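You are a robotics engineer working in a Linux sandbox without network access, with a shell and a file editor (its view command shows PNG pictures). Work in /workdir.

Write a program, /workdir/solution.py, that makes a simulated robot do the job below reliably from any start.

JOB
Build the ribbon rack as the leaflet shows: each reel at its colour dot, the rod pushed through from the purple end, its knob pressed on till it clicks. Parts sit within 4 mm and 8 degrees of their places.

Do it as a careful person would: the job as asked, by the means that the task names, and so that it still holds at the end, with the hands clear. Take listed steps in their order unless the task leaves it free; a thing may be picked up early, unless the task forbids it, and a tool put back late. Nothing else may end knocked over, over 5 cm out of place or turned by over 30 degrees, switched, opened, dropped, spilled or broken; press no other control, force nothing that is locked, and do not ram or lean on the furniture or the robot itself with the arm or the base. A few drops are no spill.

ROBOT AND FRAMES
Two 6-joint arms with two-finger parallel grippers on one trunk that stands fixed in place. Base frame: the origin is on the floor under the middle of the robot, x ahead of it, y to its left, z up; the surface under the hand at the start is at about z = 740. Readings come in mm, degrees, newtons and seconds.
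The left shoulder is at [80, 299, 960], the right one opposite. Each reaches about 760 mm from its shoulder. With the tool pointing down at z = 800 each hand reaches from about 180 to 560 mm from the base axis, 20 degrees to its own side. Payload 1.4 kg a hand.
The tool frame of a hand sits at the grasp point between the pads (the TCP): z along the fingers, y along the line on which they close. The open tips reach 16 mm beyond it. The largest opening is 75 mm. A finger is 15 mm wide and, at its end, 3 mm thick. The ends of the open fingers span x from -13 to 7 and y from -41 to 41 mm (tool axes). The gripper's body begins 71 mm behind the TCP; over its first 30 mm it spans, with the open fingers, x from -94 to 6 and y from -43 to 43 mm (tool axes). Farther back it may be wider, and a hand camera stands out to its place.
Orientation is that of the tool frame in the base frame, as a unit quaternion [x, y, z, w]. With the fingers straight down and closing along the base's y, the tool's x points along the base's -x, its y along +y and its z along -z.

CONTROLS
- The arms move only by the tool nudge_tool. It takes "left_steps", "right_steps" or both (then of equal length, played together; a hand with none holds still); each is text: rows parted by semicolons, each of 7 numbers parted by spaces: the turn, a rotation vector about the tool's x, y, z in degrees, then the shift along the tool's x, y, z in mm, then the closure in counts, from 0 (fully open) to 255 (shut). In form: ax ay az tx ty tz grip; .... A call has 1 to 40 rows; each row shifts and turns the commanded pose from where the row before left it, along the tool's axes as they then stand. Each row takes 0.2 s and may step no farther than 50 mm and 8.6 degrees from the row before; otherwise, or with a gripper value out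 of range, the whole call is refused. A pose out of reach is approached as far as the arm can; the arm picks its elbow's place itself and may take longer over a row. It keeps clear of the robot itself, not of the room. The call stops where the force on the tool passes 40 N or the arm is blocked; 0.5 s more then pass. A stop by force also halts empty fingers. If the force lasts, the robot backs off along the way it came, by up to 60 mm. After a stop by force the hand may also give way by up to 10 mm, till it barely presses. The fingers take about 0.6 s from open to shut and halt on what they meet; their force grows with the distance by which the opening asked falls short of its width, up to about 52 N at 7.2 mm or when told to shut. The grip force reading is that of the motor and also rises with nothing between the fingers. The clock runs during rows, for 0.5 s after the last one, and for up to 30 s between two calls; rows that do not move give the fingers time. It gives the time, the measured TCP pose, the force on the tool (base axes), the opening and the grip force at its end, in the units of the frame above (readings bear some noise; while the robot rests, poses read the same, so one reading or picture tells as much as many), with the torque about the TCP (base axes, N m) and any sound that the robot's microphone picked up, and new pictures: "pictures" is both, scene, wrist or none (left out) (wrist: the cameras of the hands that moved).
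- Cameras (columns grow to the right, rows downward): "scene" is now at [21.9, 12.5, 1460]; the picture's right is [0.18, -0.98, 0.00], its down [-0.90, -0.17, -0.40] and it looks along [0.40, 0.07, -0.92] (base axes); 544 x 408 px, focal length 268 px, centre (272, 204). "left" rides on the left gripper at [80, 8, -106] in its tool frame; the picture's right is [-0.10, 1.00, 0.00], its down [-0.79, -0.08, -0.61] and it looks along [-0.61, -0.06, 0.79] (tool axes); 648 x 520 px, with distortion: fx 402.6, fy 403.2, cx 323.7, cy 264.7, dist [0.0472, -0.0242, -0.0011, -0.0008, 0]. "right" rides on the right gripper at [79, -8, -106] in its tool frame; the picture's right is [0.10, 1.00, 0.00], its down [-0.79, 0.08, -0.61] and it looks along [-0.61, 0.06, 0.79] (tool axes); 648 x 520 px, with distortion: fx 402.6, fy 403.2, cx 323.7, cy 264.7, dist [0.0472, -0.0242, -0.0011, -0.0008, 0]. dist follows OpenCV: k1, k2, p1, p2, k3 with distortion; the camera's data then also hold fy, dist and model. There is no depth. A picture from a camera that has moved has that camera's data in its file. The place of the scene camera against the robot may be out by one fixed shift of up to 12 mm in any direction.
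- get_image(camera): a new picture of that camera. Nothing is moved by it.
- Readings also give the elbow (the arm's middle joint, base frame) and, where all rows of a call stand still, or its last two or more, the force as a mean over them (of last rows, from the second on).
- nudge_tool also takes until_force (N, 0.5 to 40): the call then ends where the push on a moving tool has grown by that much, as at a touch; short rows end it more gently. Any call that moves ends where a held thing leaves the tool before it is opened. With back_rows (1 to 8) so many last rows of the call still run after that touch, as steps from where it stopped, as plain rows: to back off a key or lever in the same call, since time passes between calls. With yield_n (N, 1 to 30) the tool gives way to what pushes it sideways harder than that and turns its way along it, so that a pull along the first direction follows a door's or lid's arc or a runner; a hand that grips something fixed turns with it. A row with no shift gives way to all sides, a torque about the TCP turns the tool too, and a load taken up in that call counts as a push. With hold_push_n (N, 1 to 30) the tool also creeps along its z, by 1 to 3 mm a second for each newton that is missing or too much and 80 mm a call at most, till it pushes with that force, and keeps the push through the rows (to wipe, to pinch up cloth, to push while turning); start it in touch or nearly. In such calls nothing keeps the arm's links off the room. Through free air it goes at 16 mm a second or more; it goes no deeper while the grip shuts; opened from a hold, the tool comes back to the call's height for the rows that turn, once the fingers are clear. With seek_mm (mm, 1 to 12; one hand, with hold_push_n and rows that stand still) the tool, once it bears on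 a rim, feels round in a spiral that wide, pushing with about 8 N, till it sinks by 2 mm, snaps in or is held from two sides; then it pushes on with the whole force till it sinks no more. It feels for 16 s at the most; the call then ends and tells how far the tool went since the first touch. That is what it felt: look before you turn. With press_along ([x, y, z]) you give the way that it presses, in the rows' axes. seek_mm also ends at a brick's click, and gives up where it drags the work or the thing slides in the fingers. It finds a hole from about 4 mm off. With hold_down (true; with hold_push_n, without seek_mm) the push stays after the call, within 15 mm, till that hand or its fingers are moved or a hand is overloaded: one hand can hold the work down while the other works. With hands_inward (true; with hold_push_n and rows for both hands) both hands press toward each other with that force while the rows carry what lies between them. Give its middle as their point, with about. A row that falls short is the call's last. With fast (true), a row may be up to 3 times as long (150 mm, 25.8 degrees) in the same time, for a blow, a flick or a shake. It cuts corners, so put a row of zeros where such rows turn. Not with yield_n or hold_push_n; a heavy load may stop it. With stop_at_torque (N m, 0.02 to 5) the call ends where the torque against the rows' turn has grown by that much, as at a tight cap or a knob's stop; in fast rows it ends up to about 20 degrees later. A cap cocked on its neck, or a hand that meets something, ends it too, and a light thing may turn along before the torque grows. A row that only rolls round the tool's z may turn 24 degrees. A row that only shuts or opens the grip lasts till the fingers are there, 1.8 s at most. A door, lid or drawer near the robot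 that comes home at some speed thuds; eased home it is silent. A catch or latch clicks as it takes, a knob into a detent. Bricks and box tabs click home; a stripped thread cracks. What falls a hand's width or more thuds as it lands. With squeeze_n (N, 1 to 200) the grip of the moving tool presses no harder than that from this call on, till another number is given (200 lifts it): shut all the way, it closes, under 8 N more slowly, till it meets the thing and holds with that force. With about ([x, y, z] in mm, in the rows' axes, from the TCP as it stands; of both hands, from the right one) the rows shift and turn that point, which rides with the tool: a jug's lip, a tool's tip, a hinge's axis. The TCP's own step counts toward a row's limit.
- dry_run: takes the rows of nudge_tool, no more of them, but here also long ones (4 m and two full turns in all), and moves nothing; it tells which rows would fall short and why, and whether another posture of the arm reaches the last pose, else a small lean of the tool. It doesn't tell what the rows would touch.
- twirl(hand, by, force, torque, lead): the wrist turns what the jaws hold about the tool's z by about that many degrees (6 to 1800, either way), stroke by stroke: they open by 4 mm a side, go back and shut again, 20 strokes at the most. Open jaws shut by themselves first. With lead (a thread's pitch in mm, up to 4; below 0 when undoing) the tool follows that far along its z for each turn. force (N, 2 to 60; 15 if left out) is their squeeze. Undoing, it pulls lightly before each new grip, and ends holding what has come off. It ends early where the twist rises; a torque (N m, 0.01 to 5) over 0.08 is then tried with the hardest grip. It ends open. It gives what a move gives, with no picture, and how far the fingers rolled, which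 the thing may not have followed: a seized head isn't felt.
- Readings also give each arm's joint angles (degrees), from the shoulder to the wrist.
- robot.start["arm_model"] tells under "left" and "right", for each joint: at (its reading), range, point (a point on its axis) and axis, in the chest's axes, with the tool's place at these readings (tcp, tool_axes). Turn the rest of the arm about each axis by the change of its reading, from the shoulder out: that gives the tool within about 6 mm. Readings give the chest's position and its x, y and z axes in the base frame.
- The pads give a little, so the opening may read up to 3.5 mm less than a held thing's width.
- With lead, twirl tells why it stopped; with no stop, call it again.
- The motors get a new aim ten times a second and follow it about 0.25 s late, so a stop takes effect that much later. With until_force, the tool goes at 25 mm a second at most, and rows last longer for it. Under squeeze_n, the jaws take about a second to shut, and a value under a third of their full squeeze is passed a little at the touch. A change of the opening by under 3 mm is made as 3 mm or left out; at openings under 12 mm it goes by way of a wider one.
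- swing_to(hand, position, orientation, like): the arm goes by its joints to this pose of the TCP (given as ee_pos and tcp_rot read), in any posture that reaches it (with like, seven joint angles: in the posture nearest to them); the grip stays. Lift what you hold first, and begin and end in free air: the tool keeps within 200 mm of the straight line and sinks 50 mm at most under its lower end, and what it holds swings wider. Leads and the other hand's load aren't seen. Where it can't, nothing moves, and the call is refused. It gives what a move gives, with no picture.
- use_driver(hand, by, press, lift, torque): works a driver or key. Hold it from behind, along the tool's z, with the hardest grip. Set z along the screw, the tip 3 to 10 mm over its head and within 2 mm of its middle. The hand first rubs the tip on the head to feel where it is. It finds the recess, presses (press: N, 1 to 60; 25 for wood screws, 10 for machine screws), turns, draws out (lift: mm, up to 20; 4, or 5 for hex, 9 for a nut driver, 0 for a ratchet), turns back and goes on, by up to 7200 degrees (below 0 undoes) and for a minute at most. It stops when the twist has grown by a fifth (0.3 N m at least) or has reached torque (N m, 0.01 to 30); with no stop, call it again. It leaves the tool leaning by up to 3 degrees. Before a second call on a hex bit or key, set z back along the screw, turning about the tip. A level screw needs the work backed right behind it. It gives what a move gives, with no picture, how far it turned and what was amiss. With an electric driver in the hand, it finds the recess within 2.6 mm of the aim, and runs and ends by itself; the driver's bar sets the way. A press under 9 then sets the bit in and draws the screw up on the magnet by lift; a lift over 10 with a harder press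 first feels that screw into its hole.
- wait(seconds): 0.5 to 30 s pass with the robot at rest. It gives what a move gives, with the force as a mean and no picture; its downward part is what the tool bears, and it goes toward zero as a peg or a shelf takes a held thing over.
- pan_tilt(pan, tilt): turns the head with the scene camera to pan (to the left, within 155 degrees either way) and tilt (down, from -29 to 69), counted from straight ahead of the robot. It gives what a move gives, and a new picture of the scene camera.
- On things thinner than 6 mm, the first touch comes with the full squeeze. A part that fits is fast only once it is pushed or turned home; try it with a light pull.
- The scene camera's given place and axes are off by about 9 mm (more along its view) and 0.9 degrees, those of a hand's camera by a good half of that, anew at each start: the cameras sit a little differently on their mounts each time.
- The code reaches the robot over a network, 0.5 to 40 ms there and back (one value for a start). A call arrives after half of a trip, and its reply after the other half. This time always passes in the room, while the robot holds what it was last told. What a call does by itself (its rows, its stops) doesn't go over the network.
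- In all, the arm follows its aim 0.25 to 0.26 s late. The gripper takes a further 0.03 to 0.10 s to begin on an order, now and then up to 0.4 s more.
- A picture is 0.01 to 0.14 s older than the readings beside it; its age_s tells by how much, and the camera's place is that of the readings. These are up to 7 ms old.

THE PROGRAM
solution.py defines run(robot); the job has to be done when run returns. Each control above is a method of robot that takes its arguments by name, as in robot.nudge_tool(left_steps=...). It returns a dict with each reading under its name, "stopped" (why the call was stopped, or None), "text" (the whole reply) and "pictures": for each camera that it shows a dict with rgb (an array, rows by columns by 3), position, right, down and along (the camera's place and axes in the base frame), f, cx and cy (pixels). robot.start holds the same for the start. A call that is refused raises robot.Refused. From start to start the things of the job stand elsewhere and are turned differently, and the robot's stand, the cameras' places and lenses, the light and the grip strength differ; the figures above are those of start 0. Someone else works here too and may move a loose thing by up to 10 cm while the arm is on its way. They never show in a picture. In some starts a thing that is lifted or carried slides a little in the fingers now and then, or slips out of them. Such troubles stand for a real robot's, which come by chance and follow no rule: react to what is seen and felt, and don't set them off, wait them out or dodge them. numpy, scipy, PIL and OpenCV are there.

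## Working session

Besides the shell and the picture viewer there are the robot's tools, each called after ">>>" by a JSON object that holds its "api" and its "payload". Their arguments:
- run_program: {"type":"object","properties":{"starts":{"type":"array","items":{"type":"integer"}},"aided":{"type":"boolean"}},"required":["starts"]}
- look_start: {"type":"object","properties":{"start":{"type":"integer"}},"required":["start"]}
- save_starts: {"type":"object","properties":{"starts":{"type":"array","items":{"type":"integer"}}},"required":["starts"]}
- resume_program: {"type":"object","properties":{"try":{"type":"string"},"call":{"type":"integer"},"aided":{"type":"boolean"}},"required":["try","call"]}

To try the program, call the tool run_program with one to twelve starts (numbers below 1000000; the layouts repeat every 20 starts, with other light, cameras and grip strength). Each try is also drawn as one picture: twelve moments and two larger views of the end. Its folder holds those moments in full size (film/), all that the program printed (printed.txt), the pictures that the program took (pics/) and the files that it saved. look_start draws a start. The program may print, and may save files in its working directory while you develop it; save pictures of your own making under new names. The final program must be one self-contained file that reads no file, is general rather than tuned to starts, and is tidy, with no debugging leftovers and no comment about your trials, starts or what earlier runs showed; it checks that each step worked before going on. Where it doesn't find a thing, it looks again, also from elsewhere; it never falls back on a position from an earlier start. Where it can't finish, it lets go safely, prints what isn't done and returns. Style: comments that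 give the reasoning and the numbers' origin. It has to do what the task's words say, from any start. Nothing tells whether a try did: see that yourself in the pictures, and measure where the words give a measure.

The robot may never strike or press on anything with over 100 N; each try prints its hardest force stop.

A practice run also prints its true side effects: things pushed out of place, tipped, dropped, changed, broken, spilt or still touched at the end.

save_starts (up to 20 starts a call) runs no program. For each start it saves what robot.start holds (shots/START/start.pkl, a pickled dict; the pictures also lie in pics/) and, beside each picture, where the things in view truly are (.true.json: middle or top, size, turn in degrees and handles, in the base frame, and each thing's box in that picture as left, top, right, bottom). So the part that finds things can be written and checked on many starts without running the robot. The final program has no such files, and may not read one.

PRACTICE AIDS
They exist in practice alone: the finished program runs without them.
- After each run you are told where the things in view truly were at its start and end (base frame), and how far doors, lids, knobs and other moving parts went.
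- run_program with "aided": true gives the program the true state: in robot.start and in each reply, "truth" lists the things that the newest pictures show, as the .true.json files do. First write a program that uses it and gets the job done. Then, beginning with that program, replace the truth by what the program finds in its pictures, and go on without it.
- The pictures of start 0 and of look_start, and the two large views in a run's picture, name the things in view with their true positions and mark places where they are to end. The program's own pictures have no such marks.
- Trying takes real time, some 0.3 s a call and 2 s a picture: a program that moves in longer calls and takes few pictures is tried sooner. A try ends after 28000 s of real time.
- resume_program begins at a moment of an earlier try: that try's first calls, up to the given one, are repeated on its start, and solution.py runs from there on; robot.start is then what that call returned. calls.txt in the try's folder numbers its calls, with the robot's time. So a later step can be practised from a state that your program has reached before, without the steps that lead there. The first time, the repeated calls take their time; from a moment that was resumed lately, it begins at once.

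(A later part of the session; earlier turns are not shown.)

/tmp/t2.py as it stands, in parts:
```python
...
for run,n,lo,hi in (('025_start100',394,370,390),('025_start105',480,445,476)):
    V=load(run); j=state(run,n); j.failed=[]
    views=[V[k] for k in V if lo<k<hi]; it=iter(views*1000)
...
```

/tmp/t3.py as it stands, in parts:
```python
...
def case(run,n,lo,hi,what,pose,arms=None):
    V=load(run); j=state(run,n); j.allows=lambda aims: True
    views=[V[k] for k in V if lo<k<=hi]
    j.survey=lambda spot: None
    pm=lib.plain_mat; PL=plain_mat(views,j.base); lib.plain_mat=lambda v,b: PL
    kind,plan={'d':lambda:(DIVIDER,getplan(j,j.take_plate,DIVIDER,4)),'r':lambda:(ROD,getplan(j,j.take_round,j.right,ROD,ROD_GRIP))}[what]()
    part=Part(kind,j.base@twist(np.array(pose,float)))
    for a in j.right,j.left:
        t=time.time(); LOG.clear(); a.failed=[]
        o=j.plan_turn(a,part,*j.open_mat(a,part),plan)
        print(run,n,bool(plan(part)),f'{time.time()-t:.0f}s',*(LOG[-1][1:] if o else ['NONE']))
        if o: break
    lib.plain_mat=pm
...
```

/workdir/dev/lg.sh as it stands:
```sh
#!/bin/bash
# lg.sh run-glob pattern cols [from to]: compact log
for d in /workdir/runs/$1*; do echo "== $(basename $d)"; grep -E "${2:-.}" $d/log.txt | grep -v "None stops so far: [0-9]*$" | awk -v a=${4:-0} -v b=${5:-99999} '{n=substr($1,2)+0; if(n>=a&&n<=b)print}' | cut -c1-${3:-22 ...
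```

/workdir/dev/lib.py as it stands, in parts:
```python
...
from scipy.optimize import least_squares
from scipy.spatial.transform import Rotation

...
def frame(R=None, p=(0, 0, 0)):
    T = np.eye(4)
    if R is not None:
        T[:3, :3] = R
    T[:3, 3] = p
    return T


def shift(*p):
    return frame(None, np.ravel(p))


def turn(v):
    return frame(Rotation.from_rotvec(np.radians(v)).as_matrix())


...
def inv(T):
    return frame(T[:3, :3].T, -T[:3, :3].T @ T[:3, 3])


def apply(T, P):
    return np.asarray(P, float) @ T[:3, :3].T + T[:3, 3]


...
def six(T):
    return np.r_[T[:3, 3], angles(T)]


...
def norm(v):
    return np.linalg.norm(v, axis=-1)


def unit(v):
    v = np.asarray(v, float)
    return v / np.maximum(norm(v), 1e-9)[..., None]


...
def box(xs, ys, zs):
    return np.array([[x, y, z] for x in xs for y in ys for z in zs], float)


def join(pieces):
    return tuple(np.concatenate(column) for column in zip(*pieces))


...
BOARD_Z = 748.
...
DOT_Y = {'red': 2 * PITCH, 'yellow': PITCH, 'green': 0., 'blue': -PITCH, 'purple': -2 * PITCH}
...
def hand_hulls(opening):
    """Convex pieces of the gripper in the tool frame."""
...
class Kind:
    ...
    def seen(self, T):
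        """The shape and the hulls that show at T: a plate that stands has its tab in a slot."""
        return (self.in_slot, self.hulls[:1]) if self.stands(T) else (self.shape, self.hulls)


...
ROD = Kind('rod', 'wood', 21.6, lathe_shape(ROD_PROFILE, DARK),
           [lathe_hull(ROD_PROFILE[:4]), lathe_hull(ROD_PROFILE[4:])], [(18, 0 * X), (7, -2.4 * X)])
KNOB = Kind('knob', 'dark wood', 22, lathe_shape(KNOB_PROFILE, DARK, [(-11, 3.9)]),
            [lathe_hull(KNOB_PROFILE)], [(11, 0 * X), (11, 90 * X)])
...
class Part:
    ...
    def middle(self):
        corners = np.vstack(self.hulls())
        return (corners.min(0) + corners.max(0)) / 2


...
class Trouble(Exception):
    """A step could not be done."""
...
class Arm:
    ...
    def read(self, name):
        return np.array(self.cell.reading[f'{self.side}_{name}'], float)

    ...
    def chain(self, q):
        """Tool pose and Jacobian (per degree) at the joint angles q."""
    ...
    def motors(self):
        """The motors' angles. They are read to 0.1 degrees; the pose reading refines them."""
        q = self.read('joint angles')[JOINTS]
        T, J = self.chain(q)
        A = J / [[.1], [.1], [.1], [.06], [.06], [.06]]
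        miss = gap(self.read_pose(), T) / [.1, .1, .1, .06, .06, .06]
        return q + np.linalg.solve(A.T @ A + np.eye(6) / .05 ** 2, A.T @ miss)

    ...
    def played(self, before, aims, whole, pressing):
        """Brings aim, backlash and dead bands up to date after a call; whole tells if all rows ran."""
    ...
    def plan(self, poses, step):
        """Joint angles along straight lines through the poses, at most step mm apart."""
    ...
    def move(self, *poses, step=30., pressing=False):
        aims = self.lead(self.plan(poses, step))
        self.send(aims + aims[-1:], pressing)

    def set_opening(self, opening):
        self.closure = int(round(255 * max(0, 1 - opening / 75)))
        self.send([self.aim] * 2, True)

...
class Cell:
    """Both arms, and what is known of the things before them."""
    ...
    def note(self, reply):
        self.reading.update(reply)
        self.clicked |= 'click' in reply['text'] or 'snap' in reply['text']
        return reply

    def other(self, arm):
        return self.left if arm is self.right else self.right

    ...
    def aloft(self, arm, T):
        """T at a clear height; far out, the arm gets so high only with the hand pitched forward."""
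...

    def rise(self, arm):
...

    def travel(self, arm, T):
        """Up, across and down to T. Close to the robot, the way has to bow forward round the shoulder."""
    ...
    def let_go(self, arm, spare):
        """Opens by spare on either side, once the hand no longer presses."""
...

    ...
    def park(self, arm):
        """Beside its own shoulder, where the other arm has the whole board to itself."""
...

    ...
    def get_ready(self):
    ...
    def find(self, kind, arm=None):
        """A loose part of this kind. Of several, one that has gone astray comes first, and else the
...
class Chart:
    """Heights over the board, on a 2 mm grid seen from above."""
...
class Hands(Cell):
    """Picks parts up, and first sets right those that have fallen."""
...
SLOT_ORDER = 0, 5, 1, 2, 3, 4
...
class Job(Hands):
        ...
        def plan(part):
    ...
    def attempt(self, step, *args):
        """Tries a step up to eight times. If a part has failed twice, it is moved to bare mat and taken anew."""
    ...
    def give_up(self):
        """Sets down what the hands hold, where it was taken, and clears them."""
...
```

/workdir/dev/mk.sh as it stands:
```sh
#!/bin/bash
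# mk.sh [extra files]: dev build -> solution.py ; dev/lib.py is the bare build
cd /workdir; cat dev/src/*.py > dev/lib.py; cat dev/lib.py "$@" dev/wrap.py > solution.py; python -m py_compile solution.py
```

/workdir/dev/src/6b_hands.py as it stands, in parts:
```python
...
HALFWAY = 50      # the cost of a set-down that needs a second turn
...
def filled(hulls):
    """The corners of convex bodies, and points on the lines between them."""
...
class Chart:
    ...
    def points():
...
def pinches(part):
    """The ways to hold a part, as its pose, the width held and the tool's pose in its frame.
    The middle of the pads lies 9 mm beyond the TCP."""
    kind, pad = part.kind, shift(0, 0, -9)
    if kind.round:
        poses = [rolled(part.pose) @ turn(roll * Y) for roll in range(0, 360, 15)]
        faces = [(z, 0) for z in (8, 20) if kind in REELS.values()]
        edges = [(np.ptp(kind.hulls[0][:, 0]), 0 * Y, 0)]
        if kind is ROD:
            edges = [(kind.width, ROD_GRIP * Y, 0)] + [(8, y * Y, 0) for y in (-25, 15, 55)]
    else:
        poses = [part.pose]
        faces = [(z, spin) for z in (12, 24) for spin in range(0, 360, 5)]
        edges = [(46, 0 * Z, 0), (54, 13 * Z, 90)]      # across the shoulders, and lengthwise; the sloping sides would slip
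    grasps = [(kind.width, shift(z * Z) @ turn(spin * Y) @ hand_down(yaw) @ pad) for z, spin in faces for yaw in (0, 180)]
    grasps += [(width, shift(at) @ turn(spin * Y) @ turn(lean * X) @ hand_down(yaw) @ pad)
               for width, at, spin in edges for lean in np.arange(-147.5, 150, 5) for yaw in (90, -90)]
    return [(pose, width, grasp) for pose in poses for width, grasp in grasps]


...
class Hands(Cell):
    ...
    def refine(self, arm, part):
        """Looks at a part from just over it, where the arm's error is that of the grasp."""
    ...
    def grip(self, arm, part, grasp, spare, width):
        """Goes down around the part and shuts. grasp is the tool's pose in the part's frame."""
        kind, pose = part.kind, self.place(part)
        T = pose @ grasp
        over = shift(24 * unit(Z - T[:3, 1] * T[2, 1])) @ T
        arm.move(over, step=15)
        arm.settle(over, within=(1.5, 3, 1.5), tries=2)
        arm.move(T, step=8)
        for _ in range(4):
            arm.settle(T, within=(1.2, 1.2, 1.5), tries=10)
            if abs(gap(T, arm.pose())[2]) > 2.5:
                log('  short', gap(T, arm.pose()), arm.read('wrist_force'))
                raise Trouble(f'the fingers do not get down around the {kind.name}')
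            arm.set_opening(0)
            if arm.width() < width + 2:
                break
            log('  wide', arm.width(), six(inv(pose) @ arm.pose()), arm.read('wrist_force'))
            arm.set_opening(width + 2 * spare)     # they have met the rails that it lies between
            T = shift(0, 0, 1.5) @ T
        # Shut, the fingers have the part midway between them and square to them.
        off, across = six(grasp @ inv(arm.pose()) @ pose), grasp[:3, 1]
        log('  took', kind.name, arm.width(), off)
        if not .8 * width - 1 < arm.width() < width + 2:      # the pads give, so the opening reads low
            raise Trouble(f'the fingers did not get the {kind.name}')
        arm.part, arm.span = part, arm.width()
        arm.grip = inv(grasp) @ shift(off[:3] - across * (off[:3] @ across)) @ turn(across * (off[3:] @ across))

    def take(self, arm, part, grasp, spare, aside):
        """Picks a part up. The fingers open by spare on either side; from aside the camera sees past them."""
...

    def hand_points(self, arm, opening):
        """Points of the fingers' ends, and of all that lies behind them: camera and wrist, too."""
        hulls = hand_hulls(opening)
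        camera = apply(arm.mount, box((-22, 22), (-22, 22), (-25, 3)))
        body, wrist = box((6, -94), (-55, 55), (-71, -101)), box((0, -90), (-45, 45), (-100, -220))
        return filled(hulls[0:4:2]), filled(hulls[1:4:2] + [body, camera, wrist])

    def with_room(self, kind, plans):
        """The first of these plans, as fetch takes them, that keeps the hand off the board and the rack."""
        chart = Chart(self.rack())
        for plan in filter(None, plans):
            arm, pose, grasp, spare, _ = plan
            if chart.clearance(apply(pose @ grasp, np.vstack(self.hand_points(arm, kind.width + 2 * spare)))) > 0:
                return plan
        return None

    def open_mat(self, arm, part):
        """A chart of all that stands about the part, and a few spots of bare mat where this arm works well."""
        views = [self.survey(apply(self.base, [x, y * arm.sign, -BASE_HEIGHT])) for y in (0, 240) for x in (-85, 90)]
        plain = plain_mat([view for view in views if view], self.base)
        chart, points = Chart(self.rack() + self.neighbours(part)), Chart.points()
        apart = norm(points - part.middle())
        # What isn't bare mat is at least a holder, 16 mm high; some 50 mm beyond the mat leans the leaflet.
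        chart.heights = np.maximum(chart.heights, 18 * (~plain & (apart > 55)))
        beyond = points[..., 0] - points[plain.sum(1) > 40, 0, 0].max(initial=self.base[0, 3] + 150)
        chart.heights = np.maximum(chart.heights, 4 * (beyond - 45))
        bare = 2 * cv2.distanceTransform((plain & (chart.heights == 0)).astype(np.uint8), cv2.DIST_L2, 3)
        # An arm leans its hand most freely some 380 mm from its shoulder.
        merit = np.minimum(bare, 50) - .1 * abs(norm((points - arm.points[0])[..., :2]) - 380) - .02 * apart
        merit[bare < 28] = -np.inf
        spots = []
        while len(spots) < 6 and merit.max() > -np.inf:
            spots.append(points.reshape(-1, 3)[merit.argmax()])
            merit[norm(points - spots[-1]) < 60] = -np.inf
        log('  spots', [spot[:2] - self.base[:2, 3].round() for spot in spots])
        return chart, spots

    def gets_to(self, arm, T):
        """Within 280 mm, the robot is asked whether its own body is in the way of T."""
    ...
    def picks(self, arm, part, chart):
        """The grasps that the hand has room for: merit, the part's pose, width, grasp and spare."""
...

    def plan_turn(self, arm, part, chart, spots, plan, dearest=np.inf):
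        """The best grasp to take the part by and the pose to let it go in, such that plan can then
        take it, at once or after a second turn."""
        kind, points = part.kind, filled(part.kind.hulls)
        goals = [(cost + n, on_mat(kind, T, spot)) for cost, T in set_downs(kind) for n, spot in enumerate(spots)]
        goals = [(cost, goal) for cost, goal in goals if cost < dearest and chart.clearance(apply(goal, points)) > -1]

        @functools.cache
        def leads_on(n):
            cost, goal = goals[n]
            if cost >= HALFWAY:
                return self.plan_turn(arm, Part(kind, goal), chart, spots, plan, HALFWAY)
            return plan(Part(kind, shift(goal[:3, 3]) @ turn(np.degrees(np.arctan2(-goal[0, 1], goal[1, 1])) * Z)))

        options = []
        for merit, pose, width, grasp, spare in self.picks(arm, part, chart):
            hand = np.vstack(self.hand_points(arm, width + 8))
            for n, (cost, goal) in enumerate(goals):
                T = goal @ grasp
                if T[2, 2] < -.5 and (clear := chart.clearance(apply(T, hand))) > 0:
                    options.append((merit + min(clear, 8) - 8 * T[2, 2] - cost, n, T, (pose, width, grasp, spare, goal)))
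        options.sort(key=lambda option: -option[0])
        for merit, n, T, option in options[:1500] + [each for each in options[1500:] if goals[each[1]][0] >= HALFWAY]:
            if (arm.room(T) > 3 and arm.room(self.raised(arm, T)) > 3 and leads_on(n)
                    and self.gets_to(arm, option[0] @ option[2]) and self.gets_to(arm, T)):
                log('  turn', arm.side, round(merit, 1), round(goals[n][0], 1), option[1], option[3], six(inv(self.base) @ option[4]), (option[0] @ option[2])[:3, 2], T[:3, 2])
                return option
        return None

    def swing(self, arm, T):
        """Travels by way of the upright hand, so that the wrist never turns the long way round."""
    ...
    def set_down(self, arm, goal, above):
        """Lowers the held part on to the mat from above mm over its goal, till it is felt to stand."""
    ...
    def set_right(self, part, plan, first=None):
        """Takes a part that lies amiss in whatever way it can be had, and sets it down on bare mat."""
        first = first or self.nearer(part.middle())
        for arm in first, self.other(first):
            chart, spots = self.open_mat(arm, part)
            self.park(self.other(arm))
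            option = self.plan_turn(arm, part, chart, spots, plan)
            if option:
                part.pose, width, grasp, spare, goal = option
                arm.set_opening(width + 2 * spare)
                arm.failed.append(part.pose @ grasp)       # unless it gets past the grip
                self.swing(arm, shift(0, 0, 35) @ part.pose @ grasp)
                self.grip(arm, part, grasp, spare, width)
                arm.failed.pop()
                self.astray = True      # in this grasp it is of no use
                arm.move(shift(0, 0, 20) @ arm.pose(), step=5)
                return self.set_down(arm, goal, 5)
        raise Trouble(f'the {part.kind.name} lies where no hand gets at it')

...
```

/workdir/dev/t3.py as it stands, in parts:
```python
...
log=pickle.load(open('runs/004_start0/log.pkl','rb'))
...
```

View /workdir/pics/a.png

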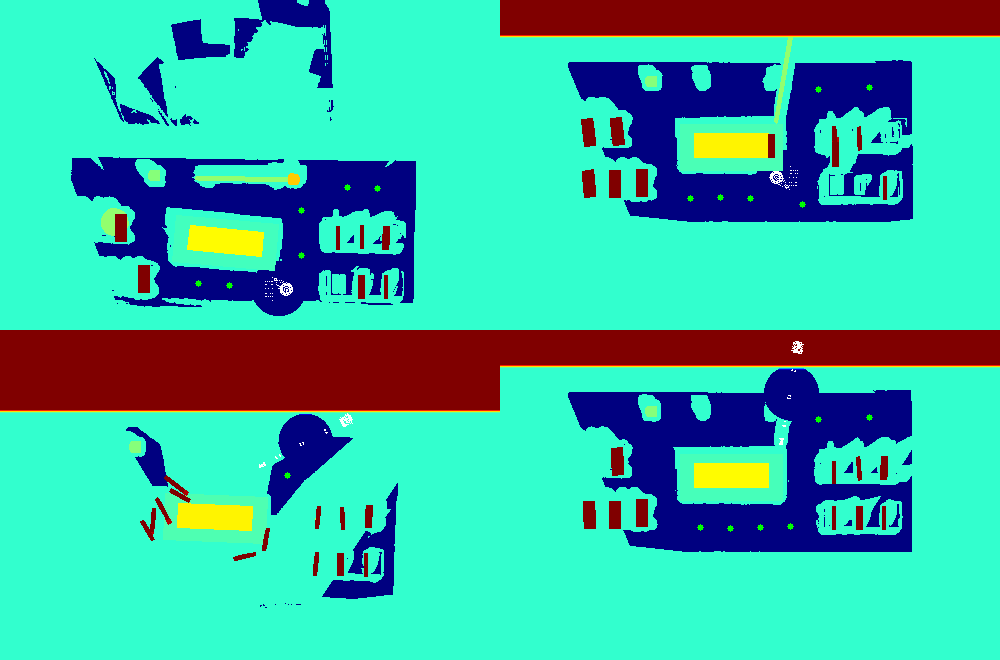

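```bash
cd /workdir; python - <<'P'
import sys; sys.path.insert(0,'dev'); from ed import sub
sub(1,"from scipy.spatial.transform","from scipy.spatial import ConvexHull\nfrom scipy.spatial.transform")
sub('h',"faces = [(z, spin) for z in (12, 24) for spin","faces = [(z, spin) for z in (0, 12, 24) for spin")
s=open('dev/src/6b_hands.py').read()
a=s.index("    def hand_points"); b=s.index("    def with_room")
s=s[:a]+'''    def hand_pieces(self, arm, opening):
        """The hand's convex pieces: the two fingers' ends first, then their roots, body, camera and wrist."""
        hulls = hand_hulls(opening)
        body, wrist = box((6, -94), (-55, 55), (-71, -101)), box((0, -90), (-45, 45), (-100, -220))
        return hulls[0:4:2] + hulls[1:4:2] + [body, apply(arm.mount, box((-22, 22), (-22, 22), (-25, 3))), wrist]

    def hand_points(self, arm, opening):
        """Points of the fingers' ends, and of all that lies behind them."""
        pieces = self.hand_pieces(arm, opening)
        return filled(pieces[:2]), filled(pieces[2:])

'''+s[b:]
a=s.index("    def plan_turn")
s=s[:a]+'''    def meeting(self, giver, held, taker, grasp):
        """A pose of the part, 150 mm over the board, at which each hand comes from its own side; or None."""
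        level = frame(Rotation.align_vectors([-Z], [unit(held[:3, 2] + grasp[:3, 2])])[0].as_matrix())
        sites = [shift(x, 0, BOARD_Z + 150) @ turn(-pitch * Y) @ turn(yaw * Z) @ level
                 for x, pitch in ((340, 0), (400, 10), (430, 35)) for yaw in range(0, 360, 15)]
        rooms = [(min(giver.room(T @ held), taker.room(T @ grasp)), T)
                 for T in sites if (T @ grasp)[1, 2] * giver.sign > .4]
        room, site = max(rooms, key=lambda each: each[0], default=(0, None))
        return site if room > 10 else None

    def plan_pass(self, arm, part, chart, plan):
        """The best grasp to take the part by that leaves room for the other hand's usual one,
        and where the two hands meet."""
        kind, taker = part.kind, self.other(arm)
        usual = plan(Part(kind, shift(self.base[:2, 3] + [0, 170 * taker.sign], 0) @ kind.rests[0]))
        if kind in (ROD, KNOB) or not usual:
            return None
        _, upright, grasp, spare, aside = usual
        pieces = self.hand_pieces(taker, kind.width + 2 * spare)
        solids = [ConvexHull(apply(T, piece)).equations for T in (grasp, shift(aside) @ grasp) for piece in pieces]
        for merit, pose, width, held, opened in sorted(self.picks(arm, part, chart), key=lambda pick: -pick[0]):
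            for flip in turn(0 * Z), turn(180 * Z):
                hand = apply(flip @ held, np.vstack(self.hand_points(arm, width + 8)))
                if all((hand @ solid[:, :3].T + solid[:, 3]).max(1).min() > 5 for solid in solids):
                    site = self.meeting(arm, flip @ held, taker, grasp)
                    if site is not None and self.gets_to(arm, pose @ held):
                        log('  pass', arm.side, round(merit, 1), width, opened, six(site), (pose @ held)[:3, 2], (site @ flip @ held)[:3, 2], (site @ grasp)[:3, 2], arm.room(site @ flip @ held), taker.room(site @ grasp))
                        return pose @ flip, width, flip @ held, opened, site, usual
        return None

    def pass_on(self, arm, site, usual):
        """Holds the part out at the site, where the other hand looks at it and takes it in its usual grasp."""
        taker, upright, grasp, spare, aside = usual
        self.swing(arm, site @ inv(arm.grip))
        part = Part(arm.part.kind, arm.pose() @ arm.grip)
        taker.set_opening(part.kind.width + 2 * spare)
        self.travel(taker, part.pose @ shift(1.6 * np.array(aside)) @ grasp)
        taker.way_out = taker.pose()
        taker.move(part.pose @ shift(aside) @ grasp, step=12)
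        self.refine(taker, part)
        self.grip(taker, part, grasp, spare, part.kind.width)
        taker.way_out, part.pose, self.astray = None, upright, False
        self.let_go(arm, 4)
        arm.move(arm.pose() @ shift(0, 0, -60), step=10)
        self.park(arm)
        arm.set_opening(75)

'''+s[a:]
open('dev/src/6b_hands.py','w').write(s)
sub('h','''                return self.plan_turn(arm, Part(kind, goal), chart, spots, plan, HALFWAY)
''','''                return (self.plan_pass(arm, Part(kind, goal), chart, plan)
                        or self.plan_turn(arm, Part(kind, goal), chart, spots, plan, HALFWAY))
''')
sub('h','''        """Takes a part that lies amiss in whatever way it can be had, and sets it down on bare mat."""''',
'''        """Takes a part that lies amiss in whatever way it can be had. Then hands it over, or else sets it
        down on bare mat."""''')
sub('h','''            option = self.plan_turn(arm, part, chart, spots, plan)
            if option:
                part.pose, width, grasp, spare, goal = option
''','''            passing = self.plan_pass(arm, part, chart, plan)
            option = passing or self.plan_turn(arm, part, chart, spots, plan)
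            if option:
                part.pose, width, grasp, spare, *then = option
''')
sub('h',"                return self.set_down(arm, goal, 5)","                return self.pass_on(arm, *then) if passing else self.set_down(arm, *then, 5)")
s=open('dev/src/6b_hands.py').read()
a=s.index("        for _ in range(4):\n            part = self.find")
s=s[:a]+'''        for _ in range(4):
            part = self.find(kind, arm)
            how = plan(part)
            if how and not self.awkward:
                part.pose = how[1]
                self.take(how[0], part, *how[2:])
            else:
                self.awkward = False
                self.set_right(part, plan, arm)
            for hand in self.arms:
                if hand.part is not None and hand.part.kind is kind:
                    self.astray, self.left.failed, self.right.failed = False, [], []
                    return hand
        raise Trouble(f'the {kind.name} can not be set right')

'''
open('dev/src/6b_hands.py','w').write(s)
sub('h',"shift(self.base[:2, 3] + [0, 170 * taker.sign], 0)","shift(self.base[:3, 3] * [1, 1, 0] + 170 * taker.sign * Y)")
sub('h',"""        beyond = points[..., 0] - points[plain.sum(1) > 40, 0, 0].max(initial=self.base[0, 3] + 150)
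        chart.heights = np.maximum(chart.heights, 4 * (beyond - 45))
""","""        ahead = points[..., 0] - self.base[0, 3]
        edge = ahead[(plain.sum(1) < 20) & (ahead[:, 0] > 150), 0].min(initial=250)
        chart.heights = np.maximum(chart.heights, 4 * (ahead - edge - 45))
""")
P
dev/mk.sh; sed -i 's/o=j.plan_turn(a,part,\*j.open_mat(a,part),plan)/ch,sp=j.open_mat(a,part); o=j.plan_pass(a,part,ch,plan) or j.plan_turn(a,part,ch,sp,plan)/' /tmp/t3.py /tmp/t2.py; sed -i 's/j.failed=\[\]/j.left.failed=[]; j.right.failed=[]; j.allows=lambda a: True/' /tmp/t2.py;  dev/py < /tmp/t3.py; dev/py < /tmp/t2.py | cut -c1-200
```

```text
026_start120 115 False 1s right 21.9 46 8 [ 340.      0.    898.     15.12  -56.43 -140.55] [-0.03  0.03 -1.  ] [-0.35  0.6  -0.72] [ 0.35 -0.6  -0.72] 32.44872394175515 18.73790559653753
026_start120 218 False 1s right 22.0 46 8 [ 340.      0.    898.     15.12  -56.43 -140.55] [ 0.    0.04 -1.  ] [-0.35  0.6  -0.72] [ 0.35 -0.6  -0.72] 32.52393013389053 18.737905596537516
026_start123 216 False 2s right -24.4 55 54 8 [-111.52 -118.09  -14.6    70.27   67.81   67.86] [-0.    0.03 -1.  ] [ 0.   -0.04 -1.  ]
026_start126 116 False 1s right 19.1 46 3 [ 340.      0.    898.     18.43  -68.8  -135.75] [-0.2   0.23 -0.95] [-0.4   0.7  -0.59] [ 0.4  -0.7  -0.59] 26.879896329464316 21.856010827298206
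026_start131 606 False 1s right 21.6 46 8 [ 340.      0.    898.     48.56  -47.57 -122.59] [-0.02  0.13 -0.99] [-0.45  0.6  -0.66] [ 0.45 -0.6  -0.66] 19.454209212688355 26.43908919916204
026_start121 1232 False 5s NONE
026_start121 1232 False 13s NONE
026_start131 151 False 2s NONE
026_start131 151 False 2s NONE
025_start100
   divider [  0. 110.   0.] 2s right 22.0 6 8 [430.     0.   898.   -53.27  17.05  53.27] [-0.01  0.   -1.  ] [ 0.5   0.79 -0.35] [ 0.16 -0.79 -0.59] 37.79575627140102 29.523348918833847
   divider [-148.    0.  103.] 3s right 22.0 6 8 [340.     0.   898.   -28.71 -49.73 -55.15] [ 0.01 -0.   -1.  ] [-0.41  0.71 -0.57] [ 0.41 -0.71 -0.57] 33.205469474311386 36.9730930021812
   divider [90.  0.  0.] 2s right 22.0 46 8 [ 340.      0.    898.     15.12  -56.43 -140.55] [ 0.    0.04 -1.  ] [-0.35  0.6  -0.72] [ 0.35 -0.6  -0.72] 32.57265212785429 18.909502217615866
   divider [69. 69. 69.] 2s right 12.2 46 3 [ 340.      0.    898.     18.43  -68.8  -135.75] [ 0.3  -0.   -0.95] [-0.4   0.7  -0.59] [ 0.4  -0.7  -0.59] 32.19722779926879 19.675003509016705
   divider [  0. 127. 127.] 2s right 22.0 46 8 [ 340.      0.    898.     15.96  -59.55 -139.44] [ 0.    0.04 -1.  ] [-0.36  0.63 -0.69] [ 0.36 -0.63 -0.69] 30.840644427198193 19.056345079620897
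   divider [ 69. -69. -69.] 2s right 12.4 46 3 [ 340.      0.    898.     17.61  -65.73 -137.04] [-0.22 -0.   -0.98] [-0.39  0.68 -0.63] [ 0.39 -0.68 -0.63] 32.61364587749264 19.438007018794394
   red reel [90.  0.  0.] 3s left 22.0 54.0 8 [400.     0.   898.    46.13  -9.45   4.04] [ 0.   -0.04 -1.  ] [ 0.12 -0.72 -0.68] [ 0.12  0.72 -0.68] 54.87969313856518 50.75980693053872
   knob [90.  0.  0.] 8s left 27.5 7.0 21.2 8 [130.27 227.39  -1.93  27.89   0.09   0.77] [ 0.59  0.16 -0.79] [-0.   -0.41 -0.91]
   knob [-90.   0.   0.] 7s left 26.0 7.0 21.2 8 [130.27 227.38  -3.43 -28.11  -0.28   0.72] [ 0.   -0.61 -0.79] [ 0.    0.41 -0.91]
   knob [  0.   0. 170.] 2s left 34.4 0.0 21.2 8 [130.29 226.23  -5.48  -0.11  -0.1    0.76] [ 0.02  0.13 -0.99] [-0.   -0.13 -0.99]
   rod [ -2.  -2. 100.] 8s right 32.6 0.0 8 8 [ 107.8  -190.05   -7.48   -2.51   -0.11    0.76] [-0.17 -0.03 -0.98] [-0.    0.18 -0.98]
025_start105
   divider [  0. 110.   0.] 2s right 22.0 6 8 [430.     0.   898.   -53.27  17.05  53.27] [-0.01  0.   -1.  ] [ 0.5   0.79 -0.35] [ 0.16 -0.79 -0.59] 37.90355520703844 28.047230783652765
   divider [-148.    0.  103.] 3s right 22.0 6 8 [400.     0.   898.   -24.14 -58.7  -58.27] [ 0.01 -0.   -1.  ] [-0.3   0.71 -0.64] [ 0.5  -0.71 -0.49] 32.776721511415346 39.10000656441858
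   divider [90.  0.  0.] 1s right 22.0 46 8 [ 340.      0.    898.     15.12  -56.43 -140.55] [ 0.    0.04 -1.  ] [-0.35  0.6  -0.72] [ 0.35 -0.6  -0.72] 31.91259444099819 20.624005899527404
   divider [69. 69. 69.] 1s right 22.0 46 8 [ 340.      0.    898.     15.96  -59.55 -139.44] [ 0.04 -0.   -1.  ] [-0.36  0.63 -0.69] [ 0.36 -0.63 -0.69] 32.143010831217204 20.77676925649864
   divider [  0. 127. 127.] 1s right 22.0 46 8 [ 340.      0.    898.     15.96  -59.55 -139.44] [ 0.    0.04 -1.  ] [-0.36  0.63 -0.69] [ 0.36 -0.63 -0.69] 32.143010831217204 20.77676925649864
   divider [ 69. -69. -69.] 1s right 22.0 46 8 [ 340.      0.    898.     15.12  -56.43 -140.55] [ 0.04  0.   -1.  ] [-0.35  0.6  -0.72] [ 0.35 -0.6  -0.72] 31.912594440998248 20.624005899527404
   red reel [90.  0.  0.] 2s left 22.0 54.0 8 [430.     0.   898.    44.77 -33.06  14.12] [ 0.   -0.04 -1.  ] [ 0.4  -0.72 -0.57] [ 0.4   0.72 -0.57] 49.85341920162209 56.34130637830292
   knob [90.  0.  0.] 8s left 25.7 3.8 21.2 8 [-100.09  -76.56   -2.32   15.12    0.14    1.19] [-0.12  0.45 -0.89] [ 0.   -0.74 -0.68]
   knob [-90.   0.   0.] 8s left 26.2 7.0 21.2 8 [-100.1   -76.04   -2.55  -27.87   -0.31    1.17] [-0.17 -0.65 -0.74] [-0.    0.33 -0.94]
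   knob [  0.   0. 170.] 4s left 34.4 0.0 21.2 8 [-100.07  -77.18   -4.6     0.12   -0.02    1.19] [-0.02 -0.13 -0.99] [ 0.    0.13 -0.99]
   rod [ -2.  -2. 100.] 11s right 30.5 2.0 8 8 [  99.22 -233.01   -7.64   -2.27   -0.04    1.19] [-0.09 -0.02 -1.  ] [ 0.    0.09 -1.  ]
```

```bash
cd /workdir; python - <<'P'
import sys; sys.path.insert(0,'dev'); from ed import sub
sub('h',"""        apart = norm(points - part.middle())
""","""        apart = 2 * cv2.distanceTransform((Chart(part.hulls()).heights == 0).astype(np.uint8), cv2.DIST_L2, 3)
""")
sub('h',"(~plain & (apart > 55))","(~plain & (apart > 28))")
P
cat > dev/exp_drop.py <<'E'

# ---- experiment: injected drops in the natural order
_RNG = [None]; _DROP = [None]; _DUE = [None]
_T0 = Hands.take
def _take(s, arm, part, *a):
    _T0(s, arm, part, *a)
    if _DROP[0] is None: return
    how, _DROP[0], rng = _DROP[0], None, _RNG[0]
    if how == 'n':
        _DUE[0] = arm, rng.uniform(.1, 1); return
    target = (-40, -140) if not part.kind.round else (-30, 135)
    s.rise(arm); here = arm.pose(); now = here @ arm.grip
    step = (apply(s.base, [*target, 0]) - now[:3, 3]) * [1, 1, 0] * rng.uniform(.75, 1)
    T = shift(here[:3, 3] + step) @ turn(38 * rng.choice([-1, 1]) * X + rng.uniform(-40, 40) * Z) @ frame(here[:3, :3])
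    s.travel(arm, s.aloft(arm, T))
    log('DROP', part.kind.name, six(inv(s.base) @ arm.pose() @ arm.grip))
    arm.set_opening(part.kind.width + 5); s.robot.wait(seconds=1); arm.set_opening(0)
    raise Trouble('injected')
Hands.take = _take
_PL = Cell.play
def _pl(s, aims, pressing=False):
    if _DUE[0] and _DUE[0][0] in aims and _DUE[0][0].part is not None:
        arm, share = _DUE[0]; path = aims[arm][:40]
        if norm((arm.chain(path[-1])[0] - arm.chain(arm.aim)[0])[:2, 3]) > 40:
            _DUE[0] = None; k = max(1, int(share * len(path))); path = (path + path[-1:] * 2)[:k + 2]
            rows = arm.rows(path).split('; '); c = int(255 * (1 - (arm.width() + 7) / 75))
            rows = rows[:k - 1] + [r.rsplit(' ', 1)[0] + f' {c}' for r in rows[k - 1:]]
            before = arm.motors(); s.note(s.robot.nudge_tool(**{f'{arm.side}_steps': '; '.join(rows)}, pictures='none')); arm.played(before, path, True, False)
            log('DROP', arm.part.kind.name, six(inv(s.base) @ arm.pose() @ arm.grip)); arm.set_opening(0)
            raise Trouble('injected')
    if _N[0] > 2300: raise RuntimeError('too long')
    _PL(s, aims, pressing)
Cell.play = _pl
def run(robot):
    job = Job(robot); job.get_ready(); _RNG[0] = rng = np.random.default_rng(int(abs(job.left.offsets[0]) * 1e5))
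    steps = [(job.fit_plate, slot) for slot in SLOT_ORDER] + [(job.fit_reel, c) for c in reversed(DOT_Y)] + [(job.thread_rod,), (job.press_knob,)]
    drops = list(rng.permutation(['n', 'n', 't', None, None, None])) + list(rng.permutation(['n', 't', None, None, None])) + ['n', 'n']
    res = []
    for drop, step in zip(drops, steps):
        _DROP[0] = drop; n = _N[0]; log('TEST', drop, step[-1] if len(step) > 1 else '')
        try: job.attempt(*step); res.append(f'{drop or ""}{_N[0] - n}')
        except Exception as e:
            log('FAILED', _tb.format_exc()[-700:]); res.append(f'{drop}{_N[0] - n} {e}'); job.give_up(); break
    print(*res)
E
dev/mk.sh dev/exp_drop.py
```

```text
(no output)
```

>>> {"api": "run_program", "payload": {"starts": [120,121,123,126,131], "aided": true}}

```text
start 120: the program ran to its end; ended at 1006 s after 656 calls; force stops 0; side effects: none; picture: runs/029_start120/film.png
truly, at the start (base frame, mm): rack divider middle [228.0, -170.0, 777.0], turned -90.0 degrees; end plate middle [228.0, -220.0, 777.0], turned -90.0 degrees; rack divider middle [228.0, -270.0, 777.0], turned -90.0 degrees; rack divider middle [328.0, -170.0, 777.0], turned -90.0 degrees; rack divider middle [328.0, -220.0, 777.0], turned -90.0 degrees; end plate middle [328.0, -270.0, 777.0], turned -90.0 degrees; ribbon reel middle [238.0, 265.0, 776.0], turned 179.0 degrees; ribbon reel middle [343.0, 265.0, 776.0], turned 178.0 degrees; ribbon reel middle [238.0, 315.0, 776.0], turned 179.0 degrees; ribbon reel middle [343.0, 315.0, 776.0], turned 178.0 degrees; ribbon reel middle [238.0, 215.0, 776.0], turned 178.0 degrees; rack rod middle [443.0, 7.0, 766.0], turned 0.0 degrees; end knob middle [443.0, 193.0, 759.0], turned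 -93.0 degrees; rack base middle [309.0, 35.0, 761.0], turned -90.0 degrees; ribbon project board middle [323.0, 20.0, 753.0], turned -90.0 degrees; leaflet middle [614.0, 42.0, 873.0], turned -92.0 degrees
truly, at the end (base frame, mm): rack divider middle [313.0, 81.0, 780.0], turned -90.0 degrees; end plate middle [312.0, 115.0, 780.0], turned -90.0 degrees; rack divider middle [273.0, -164.0, 757.0], turned 154.0 degrees; rack divider middle [328.0, -170.0, 777.0], turned -90.0 degrees; rack divider middle [328.0, -220.0, 777.0], turned -90.0 degrees; end plate middle [313.0, -46.0, 780.0], turned -90.0 degrees; ribbon reel middle [238.0, 265.0, 776.0], turned 180.0 degrees; ribbon reel middle [343.0, 265.0, 776.0], turned 180.0 degrees; ribbon reel middle [238.0, 315.0, 776.0], turned 180.0 degrees; ribbon reel middle [343.0, 315.0, 776.0], turned 180.0 degrees; ribbon reel middle [238.0, 215.0, 776.0], turned 180.0 degrees; rack rod middle [443.0, 7.0, 766.0], turned 0.0 degrees; end knob middle [443.0, 193.0, 759.0], turned -151.0 degrees; rack base middle [309.0, 35.0, 761.0], turned -90.0 degrees; ribbon project board middle [323.0, 20.0, 753.0], turned -90.0 degrees
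n98 43 t96 n368 the divider lies where no hand gets at it

start 121: the program ran to its end; ended at 1115 s after 785 calls; force stops 0; side effects: none; picture: runs/029_start121/film.png
truly, at the start (base frame, mm): rack divider middle [328.0, -120.0, 777.0], turned -90.0 degrees; end plate middle [328.0, -170.0, 777.0], turned -90.0 degrees; rack divider middle [328.0, -220.0, 777.0], turned -90.0 degrees; rack divider middle [428.0, -120.0, 777.0], turned -90.0 degrees; rack divider middle [428.0, -170.0, 777.0], turned -90.0 degrees; end plate middle [428.0, -220.0, 777.0], turned -90.0 degrees; ribbon reel middle [338.0, 315.0, 776.0], turned 179.0 degrees; ribbon reel middle [443.0, 315.0, 776.0], turned 178.0 degrees; ribbon reel middle [338.0, 365.0, 776.0], turned 179.0 degrees; ribbon reel middle [443.0, 365.0, 776.0], turned 178.0 degrees; ribbon reel middle [338.0, 265.0, 776.0], turned 178.0 degrees; rack rod middle [543.0, 57.0, 766.0], turned 0.0 degrees; end knob middle [543.0, 243.0, 759.0], turned -93.0 degrees; rack base middle [409.0, 85.0, 761.0], turned -90.0 degrees; ribbon project board middle [423.0, 70.0, 753.0], turned -90.0 degrees
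truly, at the end (base frame, mm): rack divider middle [328.0, -120.0, 777.0], turned -90.0 degrees; end plate middle [307.0, -37.0, 765.0], turned -88.0 degrees; rack divider middle [328.0, -220.0, 777.0], turned -90.0 degrees; rack divider middle [428.0, -120.0, 777.0], turned -90.0 degrees; rack divider middle [428.0, -170.0, 777.0], turned -90.0 degrees; end plate middle [413.0, 166.0, 780.0], turned -90.0 degrees; ribbon reel middle [338.0, 315.0, 776.0], turned -180.0 degrees; ribbon reel middle [443.0, 315.0, 776.0], turned -180.0 degrees; ribbon reel middle [338.0, 365.0, 776.0], turned -180.0 degrees; ribbon reel middle [443.0, 365.0, 776.0], turned -180.0 degrees; ribbon reel middle [338.0, 265.0, 776.0], turned -180.0 degrees; rack rod middle [543.0, 57.0, 766.0], turned 0.0 degrees; end knob middle [543.0, 243.0, 759.0], turned -6.0 degrees; rack base middle [409.0, 85.0, 761.0], turned -90.0 degrees; ribbon project board middle [423.0, 70.0, 753.0], turned -90.0 degrees
n142 t583 the end plate is not where it was

start 123: the program ran to its end; ended at 2082 s after 1611 calls; force stops 0; side effects: none; picture: runs/029_start123/film.png
truly, at the start (base frame, mm): rack divider middle [378.0, -170.0, 777.0], turned -90.0 degrees; end plate middle [378.0, -220.0, 777.0], turned -90.0 degrees; rack divider middle [378.0, -270.0, 777.0], turned -90.0 degrees; rack divider middle [478.0, -170.0, 777.0], turned -90.0 degrees; rack divider middle [478.0, -220.0, 777.0], turned -90.0 degrees; end plate middle [478.0, -270.0, 777.0], turned -90.0 degrees; ribbon reel middle [388.0, 265.0, 776.0], turned 179.0 degrees; ribbon reel middle [493.0, 265.0, 776.0], turned 178.0 degrees; ribbon reel middle [388.0, 315.0, 776.0], turned 179.0 degrees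; ribbon reel middle [493.0, 315.0, 776.0], turned 178.0 degrees; ribbon reel middle [388.0, 215.0, 776.0], turned 178.0 degrees; rack rod middle [593.0, 7.0, 766.0], turned 0.0 degrees; end knob middle [593.0, 193.0, 759.0], turned -93.0 degrees; rack base middle [459.0, 35.0, 761.0], turned -90.0 degrees; ribbon project board middle [473.0, 20.0, 753.0], turned -90.0 degrees
truly, at the end (base frame, mm): rack divider middle [463.0, 82.0, 780.0], turned -91.0 degrees; end plate middle [463.0, 115.0, 780.0], turned -91.0 degrees; rack divider middle [462.0, 20.0, 780.0], turned -91.0 degrees; rack divider middle [462.0, 51.0, 780.0], turned -91.0 degrees; rack divider middle [461.0, -11.0, 780.0], turned -91.0 degrees; end plate middle [461.0, -45.0, 780.0], turned 90.0 degrees; ribbon reel middle [462.0, 97.0, 794.0], turned 179.0 degrees; ribbon reel middle [462.0, 68.0, 794.0], turned 179.0 degrees; ribbon reel middle [462.0, 36.0, 794.0], turned 179.0 degrees; ribbon reel middle [461.0, 5.0, 794.0], turned -1.0 degrees; ribbon reel middle [461.0, -25.0, 794.0], turned -1.0 degrees; rack rod middle [462.0, 29.0, 793.0], turned -1.0 degrees; end knob middle [463.0, 133.0, 793.0], turned 179.0 degrees; rack base middle [458.0, 35.0, 761.0], turned -91.0 degrees
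n140 t173 87 n78 185 46 106 45 t346 n73 38 n132 n113

start 126: the program ran to its end; ended at 1972 s after 1480 calls; force stops 0; side effects: none; picture: runs/029_start126/film.png
truly, at the start (base frame, mm): rack divider middle [228.0, -120.0, 777.0], turned -90.0 degrees; end plate middle [228.0, -170.0, 777.0], turned -90.0 degrees; rack divider middle [228.0, -220.0, 777.0], turned -90.0 degrees; rack divider middle [328.0, -120.0, 777.0], turned -90.0 degrees; rack divider middle [328.0, -170.0, 777.0], turned -90.0 degrees; end plate middle [328.0, -220.0, 777.0], turned -90.0 degrees; ribbon reel middle [238.0, 315.0, 776.0], turned 179.0 degrees; ribbon reel middle [343.0, 315.0, 776.0], turned 178.0 degrees; ribbon reel middle [238.0, 365.0, 776.0], turned 179.0 degrees; ribbon reel middle [343.0, 365.0, 776.0], turned 178.0 degrees; ribbon reel middle [238.0, 265.0, 776.0], turned 178.0 degrees; rack rod middle [443.0, 57.0, 766.0], turned 0.0 degrees; end knob middle [443.0, 243.0, 759.0], turned -93.0 degrees; rack base middle [309.0, 85.0, 761.0], turned -90.0 degrees; ribbon project board middle [323.0, 70.0, 753.0], turned -90.0 degrees; leaflet middle [653.0, 84.0, 873.0], turned -79.0 degrees
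truly, at the end (base frame, mm): rack divider middle [313.0, 132.0, 780.0], turned -90.0 degrees; end plate middle [313.0, 166.0, 780.0], turned -90.0 degrees; rack divider middle [313.0, 70.0, 780.0], turned 90.0 degrees; rack divider middle [313.0, 39.0, 780.0], turned -90.0 degrees; end plate middle [312.0, 5.0, 780.0], turned 90.0 degrees; ribbon reel middle [313.0, 149.0, 794.0], turned 0.0 degrees; ribbon reel middle [313.0, 115.0, 794.0], turned 0.0 degrees; ribbon reel middle [313.0, 87.0, 794.0], turned -180.0 degrees; ribbon reel middle [313.0, 54.0, 794.0], turned 180.0 degrees; ribbon reel middle [313.0, 25.0, 794.0], turned -180.0 degrees; rack rod middle [313.0, 79.0, 793.0], turned 180.0 degrees; end knob middle [313.0, 184.0, 793.0], turned 180.0 degrees; rack base middle [309.0, 86.0, 761.0], turned -90.0 degrees; ribbon project board middle [323.0, 70.0, 753.0], turned -90.0 degrees
100 t183 83 n80 304 n87 41 39 67 t123 n109 n117 n98

start 131: the program ran to its end; ended at 1648 s after 1162 calls; force stops 0; side effects: none; picture: runs/029_start131/film.png
truly, at the start (base frame, mm): rack divider middle [428.0, -170.0, 777.0], turned -90.0 degrees; end plate middle [428.0, -220.0, 777.0], turned -90.0 degrees; rack divider middle [428.0, -270.0, 777.0], turned -90.0 degrees; rack divider middle [528.0, -170.0, 777.0], turned -90.0 degrees; rack divider middle [528.0, -220.0, 777.0], turned -90.0 degrees; end plate middle [528.0, -270.0, 777.0], turned -90.0 degrees; ribbon reel middle [438.0, 265.0, 776.0], turned 179.0 degrees; ribbon reel middle [543.0, 265.0, 776.0], turned 178.0 degrees; ribbon reel middle [438.0, 315.0, 776.0], turned 179.0 degrees; ribbon reel middle [543.0, 315.0, 776.0], turned 178.0 degrees; ribbon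 reel middle [438.0, 215.0, 776.0], turned 178.0 degrees; rack rod middle [643.0, 7.0, 766.0], turned 0.0 degrees; end knob middle [643.0, 193.0, 759.0], turned -93.0 degrees; rack base middle [509.0, 35.0, 761.0], turned -90.0 degrees; ribbon project board middle [523.0, 20.0, 753.0], turned -90.0 degrees
truly, at the end (base frame, mm): rack divider middle [514.0, 83.0, 780.0], turned -90.0 degrees; end plate middle [514.0, 117.0, 780.0], turned -90.0 degrees; rack divider middle [489.0, -159.0, 774.0], turned -88.0 degrees; rack divider middle [514.0, 52.0, 780.0], turned -90.0 degrees; rack divider middle [470.0, -130.0, 759.0], turned -119.0 degrees; end plate middle [514.0, -44.0, 780.0], turned -90.0 degrees; ribbon reel middle [438.0, 265.0, 776.0], turned 180.0 degrees; ribbon reel middle [543.0, 265.0, 776.0], turned 180.0 degrees; ribbon reel middle [438.0, 315.0, 776.0], turned 180.0 degrees; ribbon reel middle [543.0, 315.0, 776.0], turned 180.0 degrees; ribbon reel middle [438.0, 215.0, 776.0], turned 180.0 degrees; rack rod middle [643.0, 7.0, 766.0], turned 0.0 degrees; end knob middle [643.0, 193.0, 759.0], turned -94.0 degrees
97 46 88 n130 t750 the divider is nowhere to be seen
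```

```bash
cd /workdir; cat > dev/dl.sh <<'E'
#!/bin/bash
# drop log digest: dl.sh run from to cols
dev/lg.sh "$1" "DROP|turn |pass |short \[|TROUBLE|found|took|T new|refine" ${4:-120} ${2:-0} ${3:-99999} | grep -v injected | awk '{gsub(/\.[0-9]+/,""); k=$2 $3 $4 $5 $6 $7; if(/TROUBLE/ && seen[k]++>1) next; print}'
E
chmod +x dev/dl.sh; dev/dl.sh 029_start120 | grep -v refine | head -40; dev/dl.sh 029_start121 | head -60
```

```text
== 029_start120
[68] found end plate [-80 -255 -1 0 0 179]
[75] took end plate 11 [1 0 1 0 -0 -0]
[79] DROP end plate [-29 -118 70 -0 0 -0]
[90] T new end plate [268. -115. 775.] -90 0
[101] found end plate [-40 -149 -1 0 -0 179]
[108] took end plate 11 [0 0 -0 -0 0 0]
[147] T new end plate [313. 115. 780.] -90 0
[154] found end plate [19 -306 0 0 -0 -179]
[162] took end plate 11 [0 -0 0 0. -0 -0]
[190] T new end plate [313. -46. 780.] -90 0
[203] found divider [-80 -306 -0 0 1 179]
[212] took divider 5 [-0 0 -0 -0 0 0]
[216] DROP divider [-38. -169 78 -37 -5 3]
[229] T new rack divider [273. -164. 757.] 155 96
[240] found divider [-80. -204 -1 0 0 179]
[247] took divider 5 [0 0 0 0 0 -0]
[286] T new rack divider [313. 81. 780.] -90 0
[293] found divider [-31 -185 -5 96 8 -20]
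[310] pass right 18 46 8 [340. 0. 898. 16 -62 -138] [-0 0 -0] [-0 0 -0] [
[328] short [-3 0 -10 0 0 0] [2 -0 28]
[328] TROUBLE the fingers do not get down around the divider
[348] found divider [-32 -184 -8 96 8 -20]
[364] pass right 22 46 8 [340. 0. 898. 15 -59 -139] [-0 -0. -1.] [-0 0 -0] [
[364] pass right 22 46 8 [340. 0. 898. 15 -59 -139] [-0 -0. -1.] [-0 0 -0] [
[378] TROUBLE the divider lies where no hand gets at it
[394] found divider [-32 -185 -7 96 8 -21]
[410] pass right 22 46 8 [340. 0. 898. 15 -59 -139] [-0 -0. -1.] [-0 0 -0] [
[410] pass right 22 46 8 [340. 0. 898. 15 -59 -139] [-0 -0. -1.] [-0 0 -0] [
[424] TROUBLE the divider lies where no hand gets at it
[440] found divider [-31 -185 -7 96 9 -21]
[456] pass right 22 46 8 [340. 0. 898. 15 -59 -139] [-0 -0. -1.] [-0 0 -0] [
[456] pass right 22 46 8 [340. 0. 898. 15 -59 -139] [-0 -0. -1.] [-0 0 -0] [
[486] found divider [-32 -184 -8 96 8 -20]
[502] pass right 22 46 8 [340. 0. 898. 15 -59 -139] [-0 -0. -1.] [-0 0 -0] [
[502] pass right 22 46 8 [340. 0. 898. 15 -59 -139] [-0 -0. -1.] [-0 0 -0] [
[532] found divider [-32 -185 -7 96 8 -20]
[548] pass right 22 46 8 [340. 0. 898. 15 -59 -139] [-0 -0. -1.] [-0 0 -0] [
[548] pass right 22 46 8 [340. 0. 898. 15 -59 -139] [-0 -0. -1.] [-0 0 -0] [
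[578] found divider [-32 -184 -9 96 8 -20]
== 029_start121
[65] found end plate [-80 -255 -1 -0 0 -179]
[69] refine end plate [0 -0 -0 0 -0 -0] 84 0
[72] took end plate 11 [0 0 1 0 -0 0]
[76] DROP end plate [-28 -119 70 0 0 -0]
[87] T new end plate [315. -63. 765.] -95 108
[98] found end plate [18 -307 -2 -0 0 -179]
[102] refine end plate [-0 0 0 0 0 -0] 79 0
[107] took end plate 11 [-0 0 -0 0 -0 -0]
[138] T new end plate [413. 4. 780.] -89 0
[150] took end plate 11 [-0 0 1 -0 0 -0]
[191] T new end plate [413. 166. 780.] -89 0
[203] found end plate [-80 -148 5 -143 6 101]
[219] pass right 21 12 8 [340. 0. 898. -26 -45 -56.] [-0. 0 -1.] [-0 0 -0] [0 
[229] took end plate 11 [-1 -0 0 -0 -0 -0]
[240] refine end plate [-1 -0 -0 -0 -0 -0] 15 0
[240] TROUBLE the end plate is not where it was
[269] TROUBLE stopped in row 3 (right hand): the held thing left the tool; the commanded pose is now the measured one
[279] T new end plate [360. -81. 765.] -89 108
[296] found end plate [-36 -165 3 147 0 -102]
[312] pass right 22 12 8 [340. 0. 898. -26 -45 -56.] [0 0. -1.] [-0 0 -0] [0 
[321] took end plate 11 [0 0 0 -0 -0 0]
[332] refine end plate [-2 0 -0 0. -0 -0] 14 0
[332] TROUBLE the end plate is not where it was
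[380] T new end plate [313. -36. 765.] -89 108
[383] found end plate [-84 -121 2 147 -0 -102]
[399] pass right 22 12 8 [340. 0. 898. -26 -45 -56.] [0 0. -1.] [-0 0 -0] [0 
[408] took end plate 11 [-0 0 -0 0 -0 -0]
[419] refine end plate [-1 0 -0 0. -0. 0] 13 0
[471] found end plate [-87 -121 2 147 -0 -102]
[487] pass right 22 12 8 [340. 0. 898. -26 -45 -56.] [0 -0. -1.] [-0 0 -0] [0 
[496] took end plate 11 [0 0 -0 -0 -0 -0]
[507] refine end plate [-2 0 -0 -0. -0 -0] 14 0
[555] T new end plate [308. -37. 765.] -89 108
[558] found end plate [-90 -120 2 146 0 -102]
[574] pass right 21 12 8 [340. 0. 898. -26 -45 -56.] [0. -0 -1.] [-0 0 -0] [0 
[583] took end plate 11 [-0 0 -2 -0 -0 -0]
[594] refine end plate [-0 0 -0 0. -0. -0] 14 0
[647] found end plate [-89 -120 2 146 0 -101]
[663] pass right 21 12 8 [340. 0. 898. -26 -45 -56.] [0 -0 -1.] [-0 0 -0] [0 
[673] took end plate 11 [0 -0 -0 -0 0 0]
[684] refine end plate [-1 0 -0 -0. -0. 0] 14 0
[738] found end plate [-88 -120 2 146 1 -102]
[754] pass right 21 12 8 [340. 0. 898. -26 -45 -56.] [0 -0 -1.] [-0 0 -0] [0 
[763] took end plate 11 [0 0 0 -0 -0 -0]
[774] refine end plate [-2 0 -0 -0. -0. -0] 13 0
 return self.fetch(kind, plan)
 return self.pass_on(arm, *then) if passing else self.set_down(arm, *then, 5)
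 self.refine(taker, part)
 File "solution.py", line 1444, in refine
```

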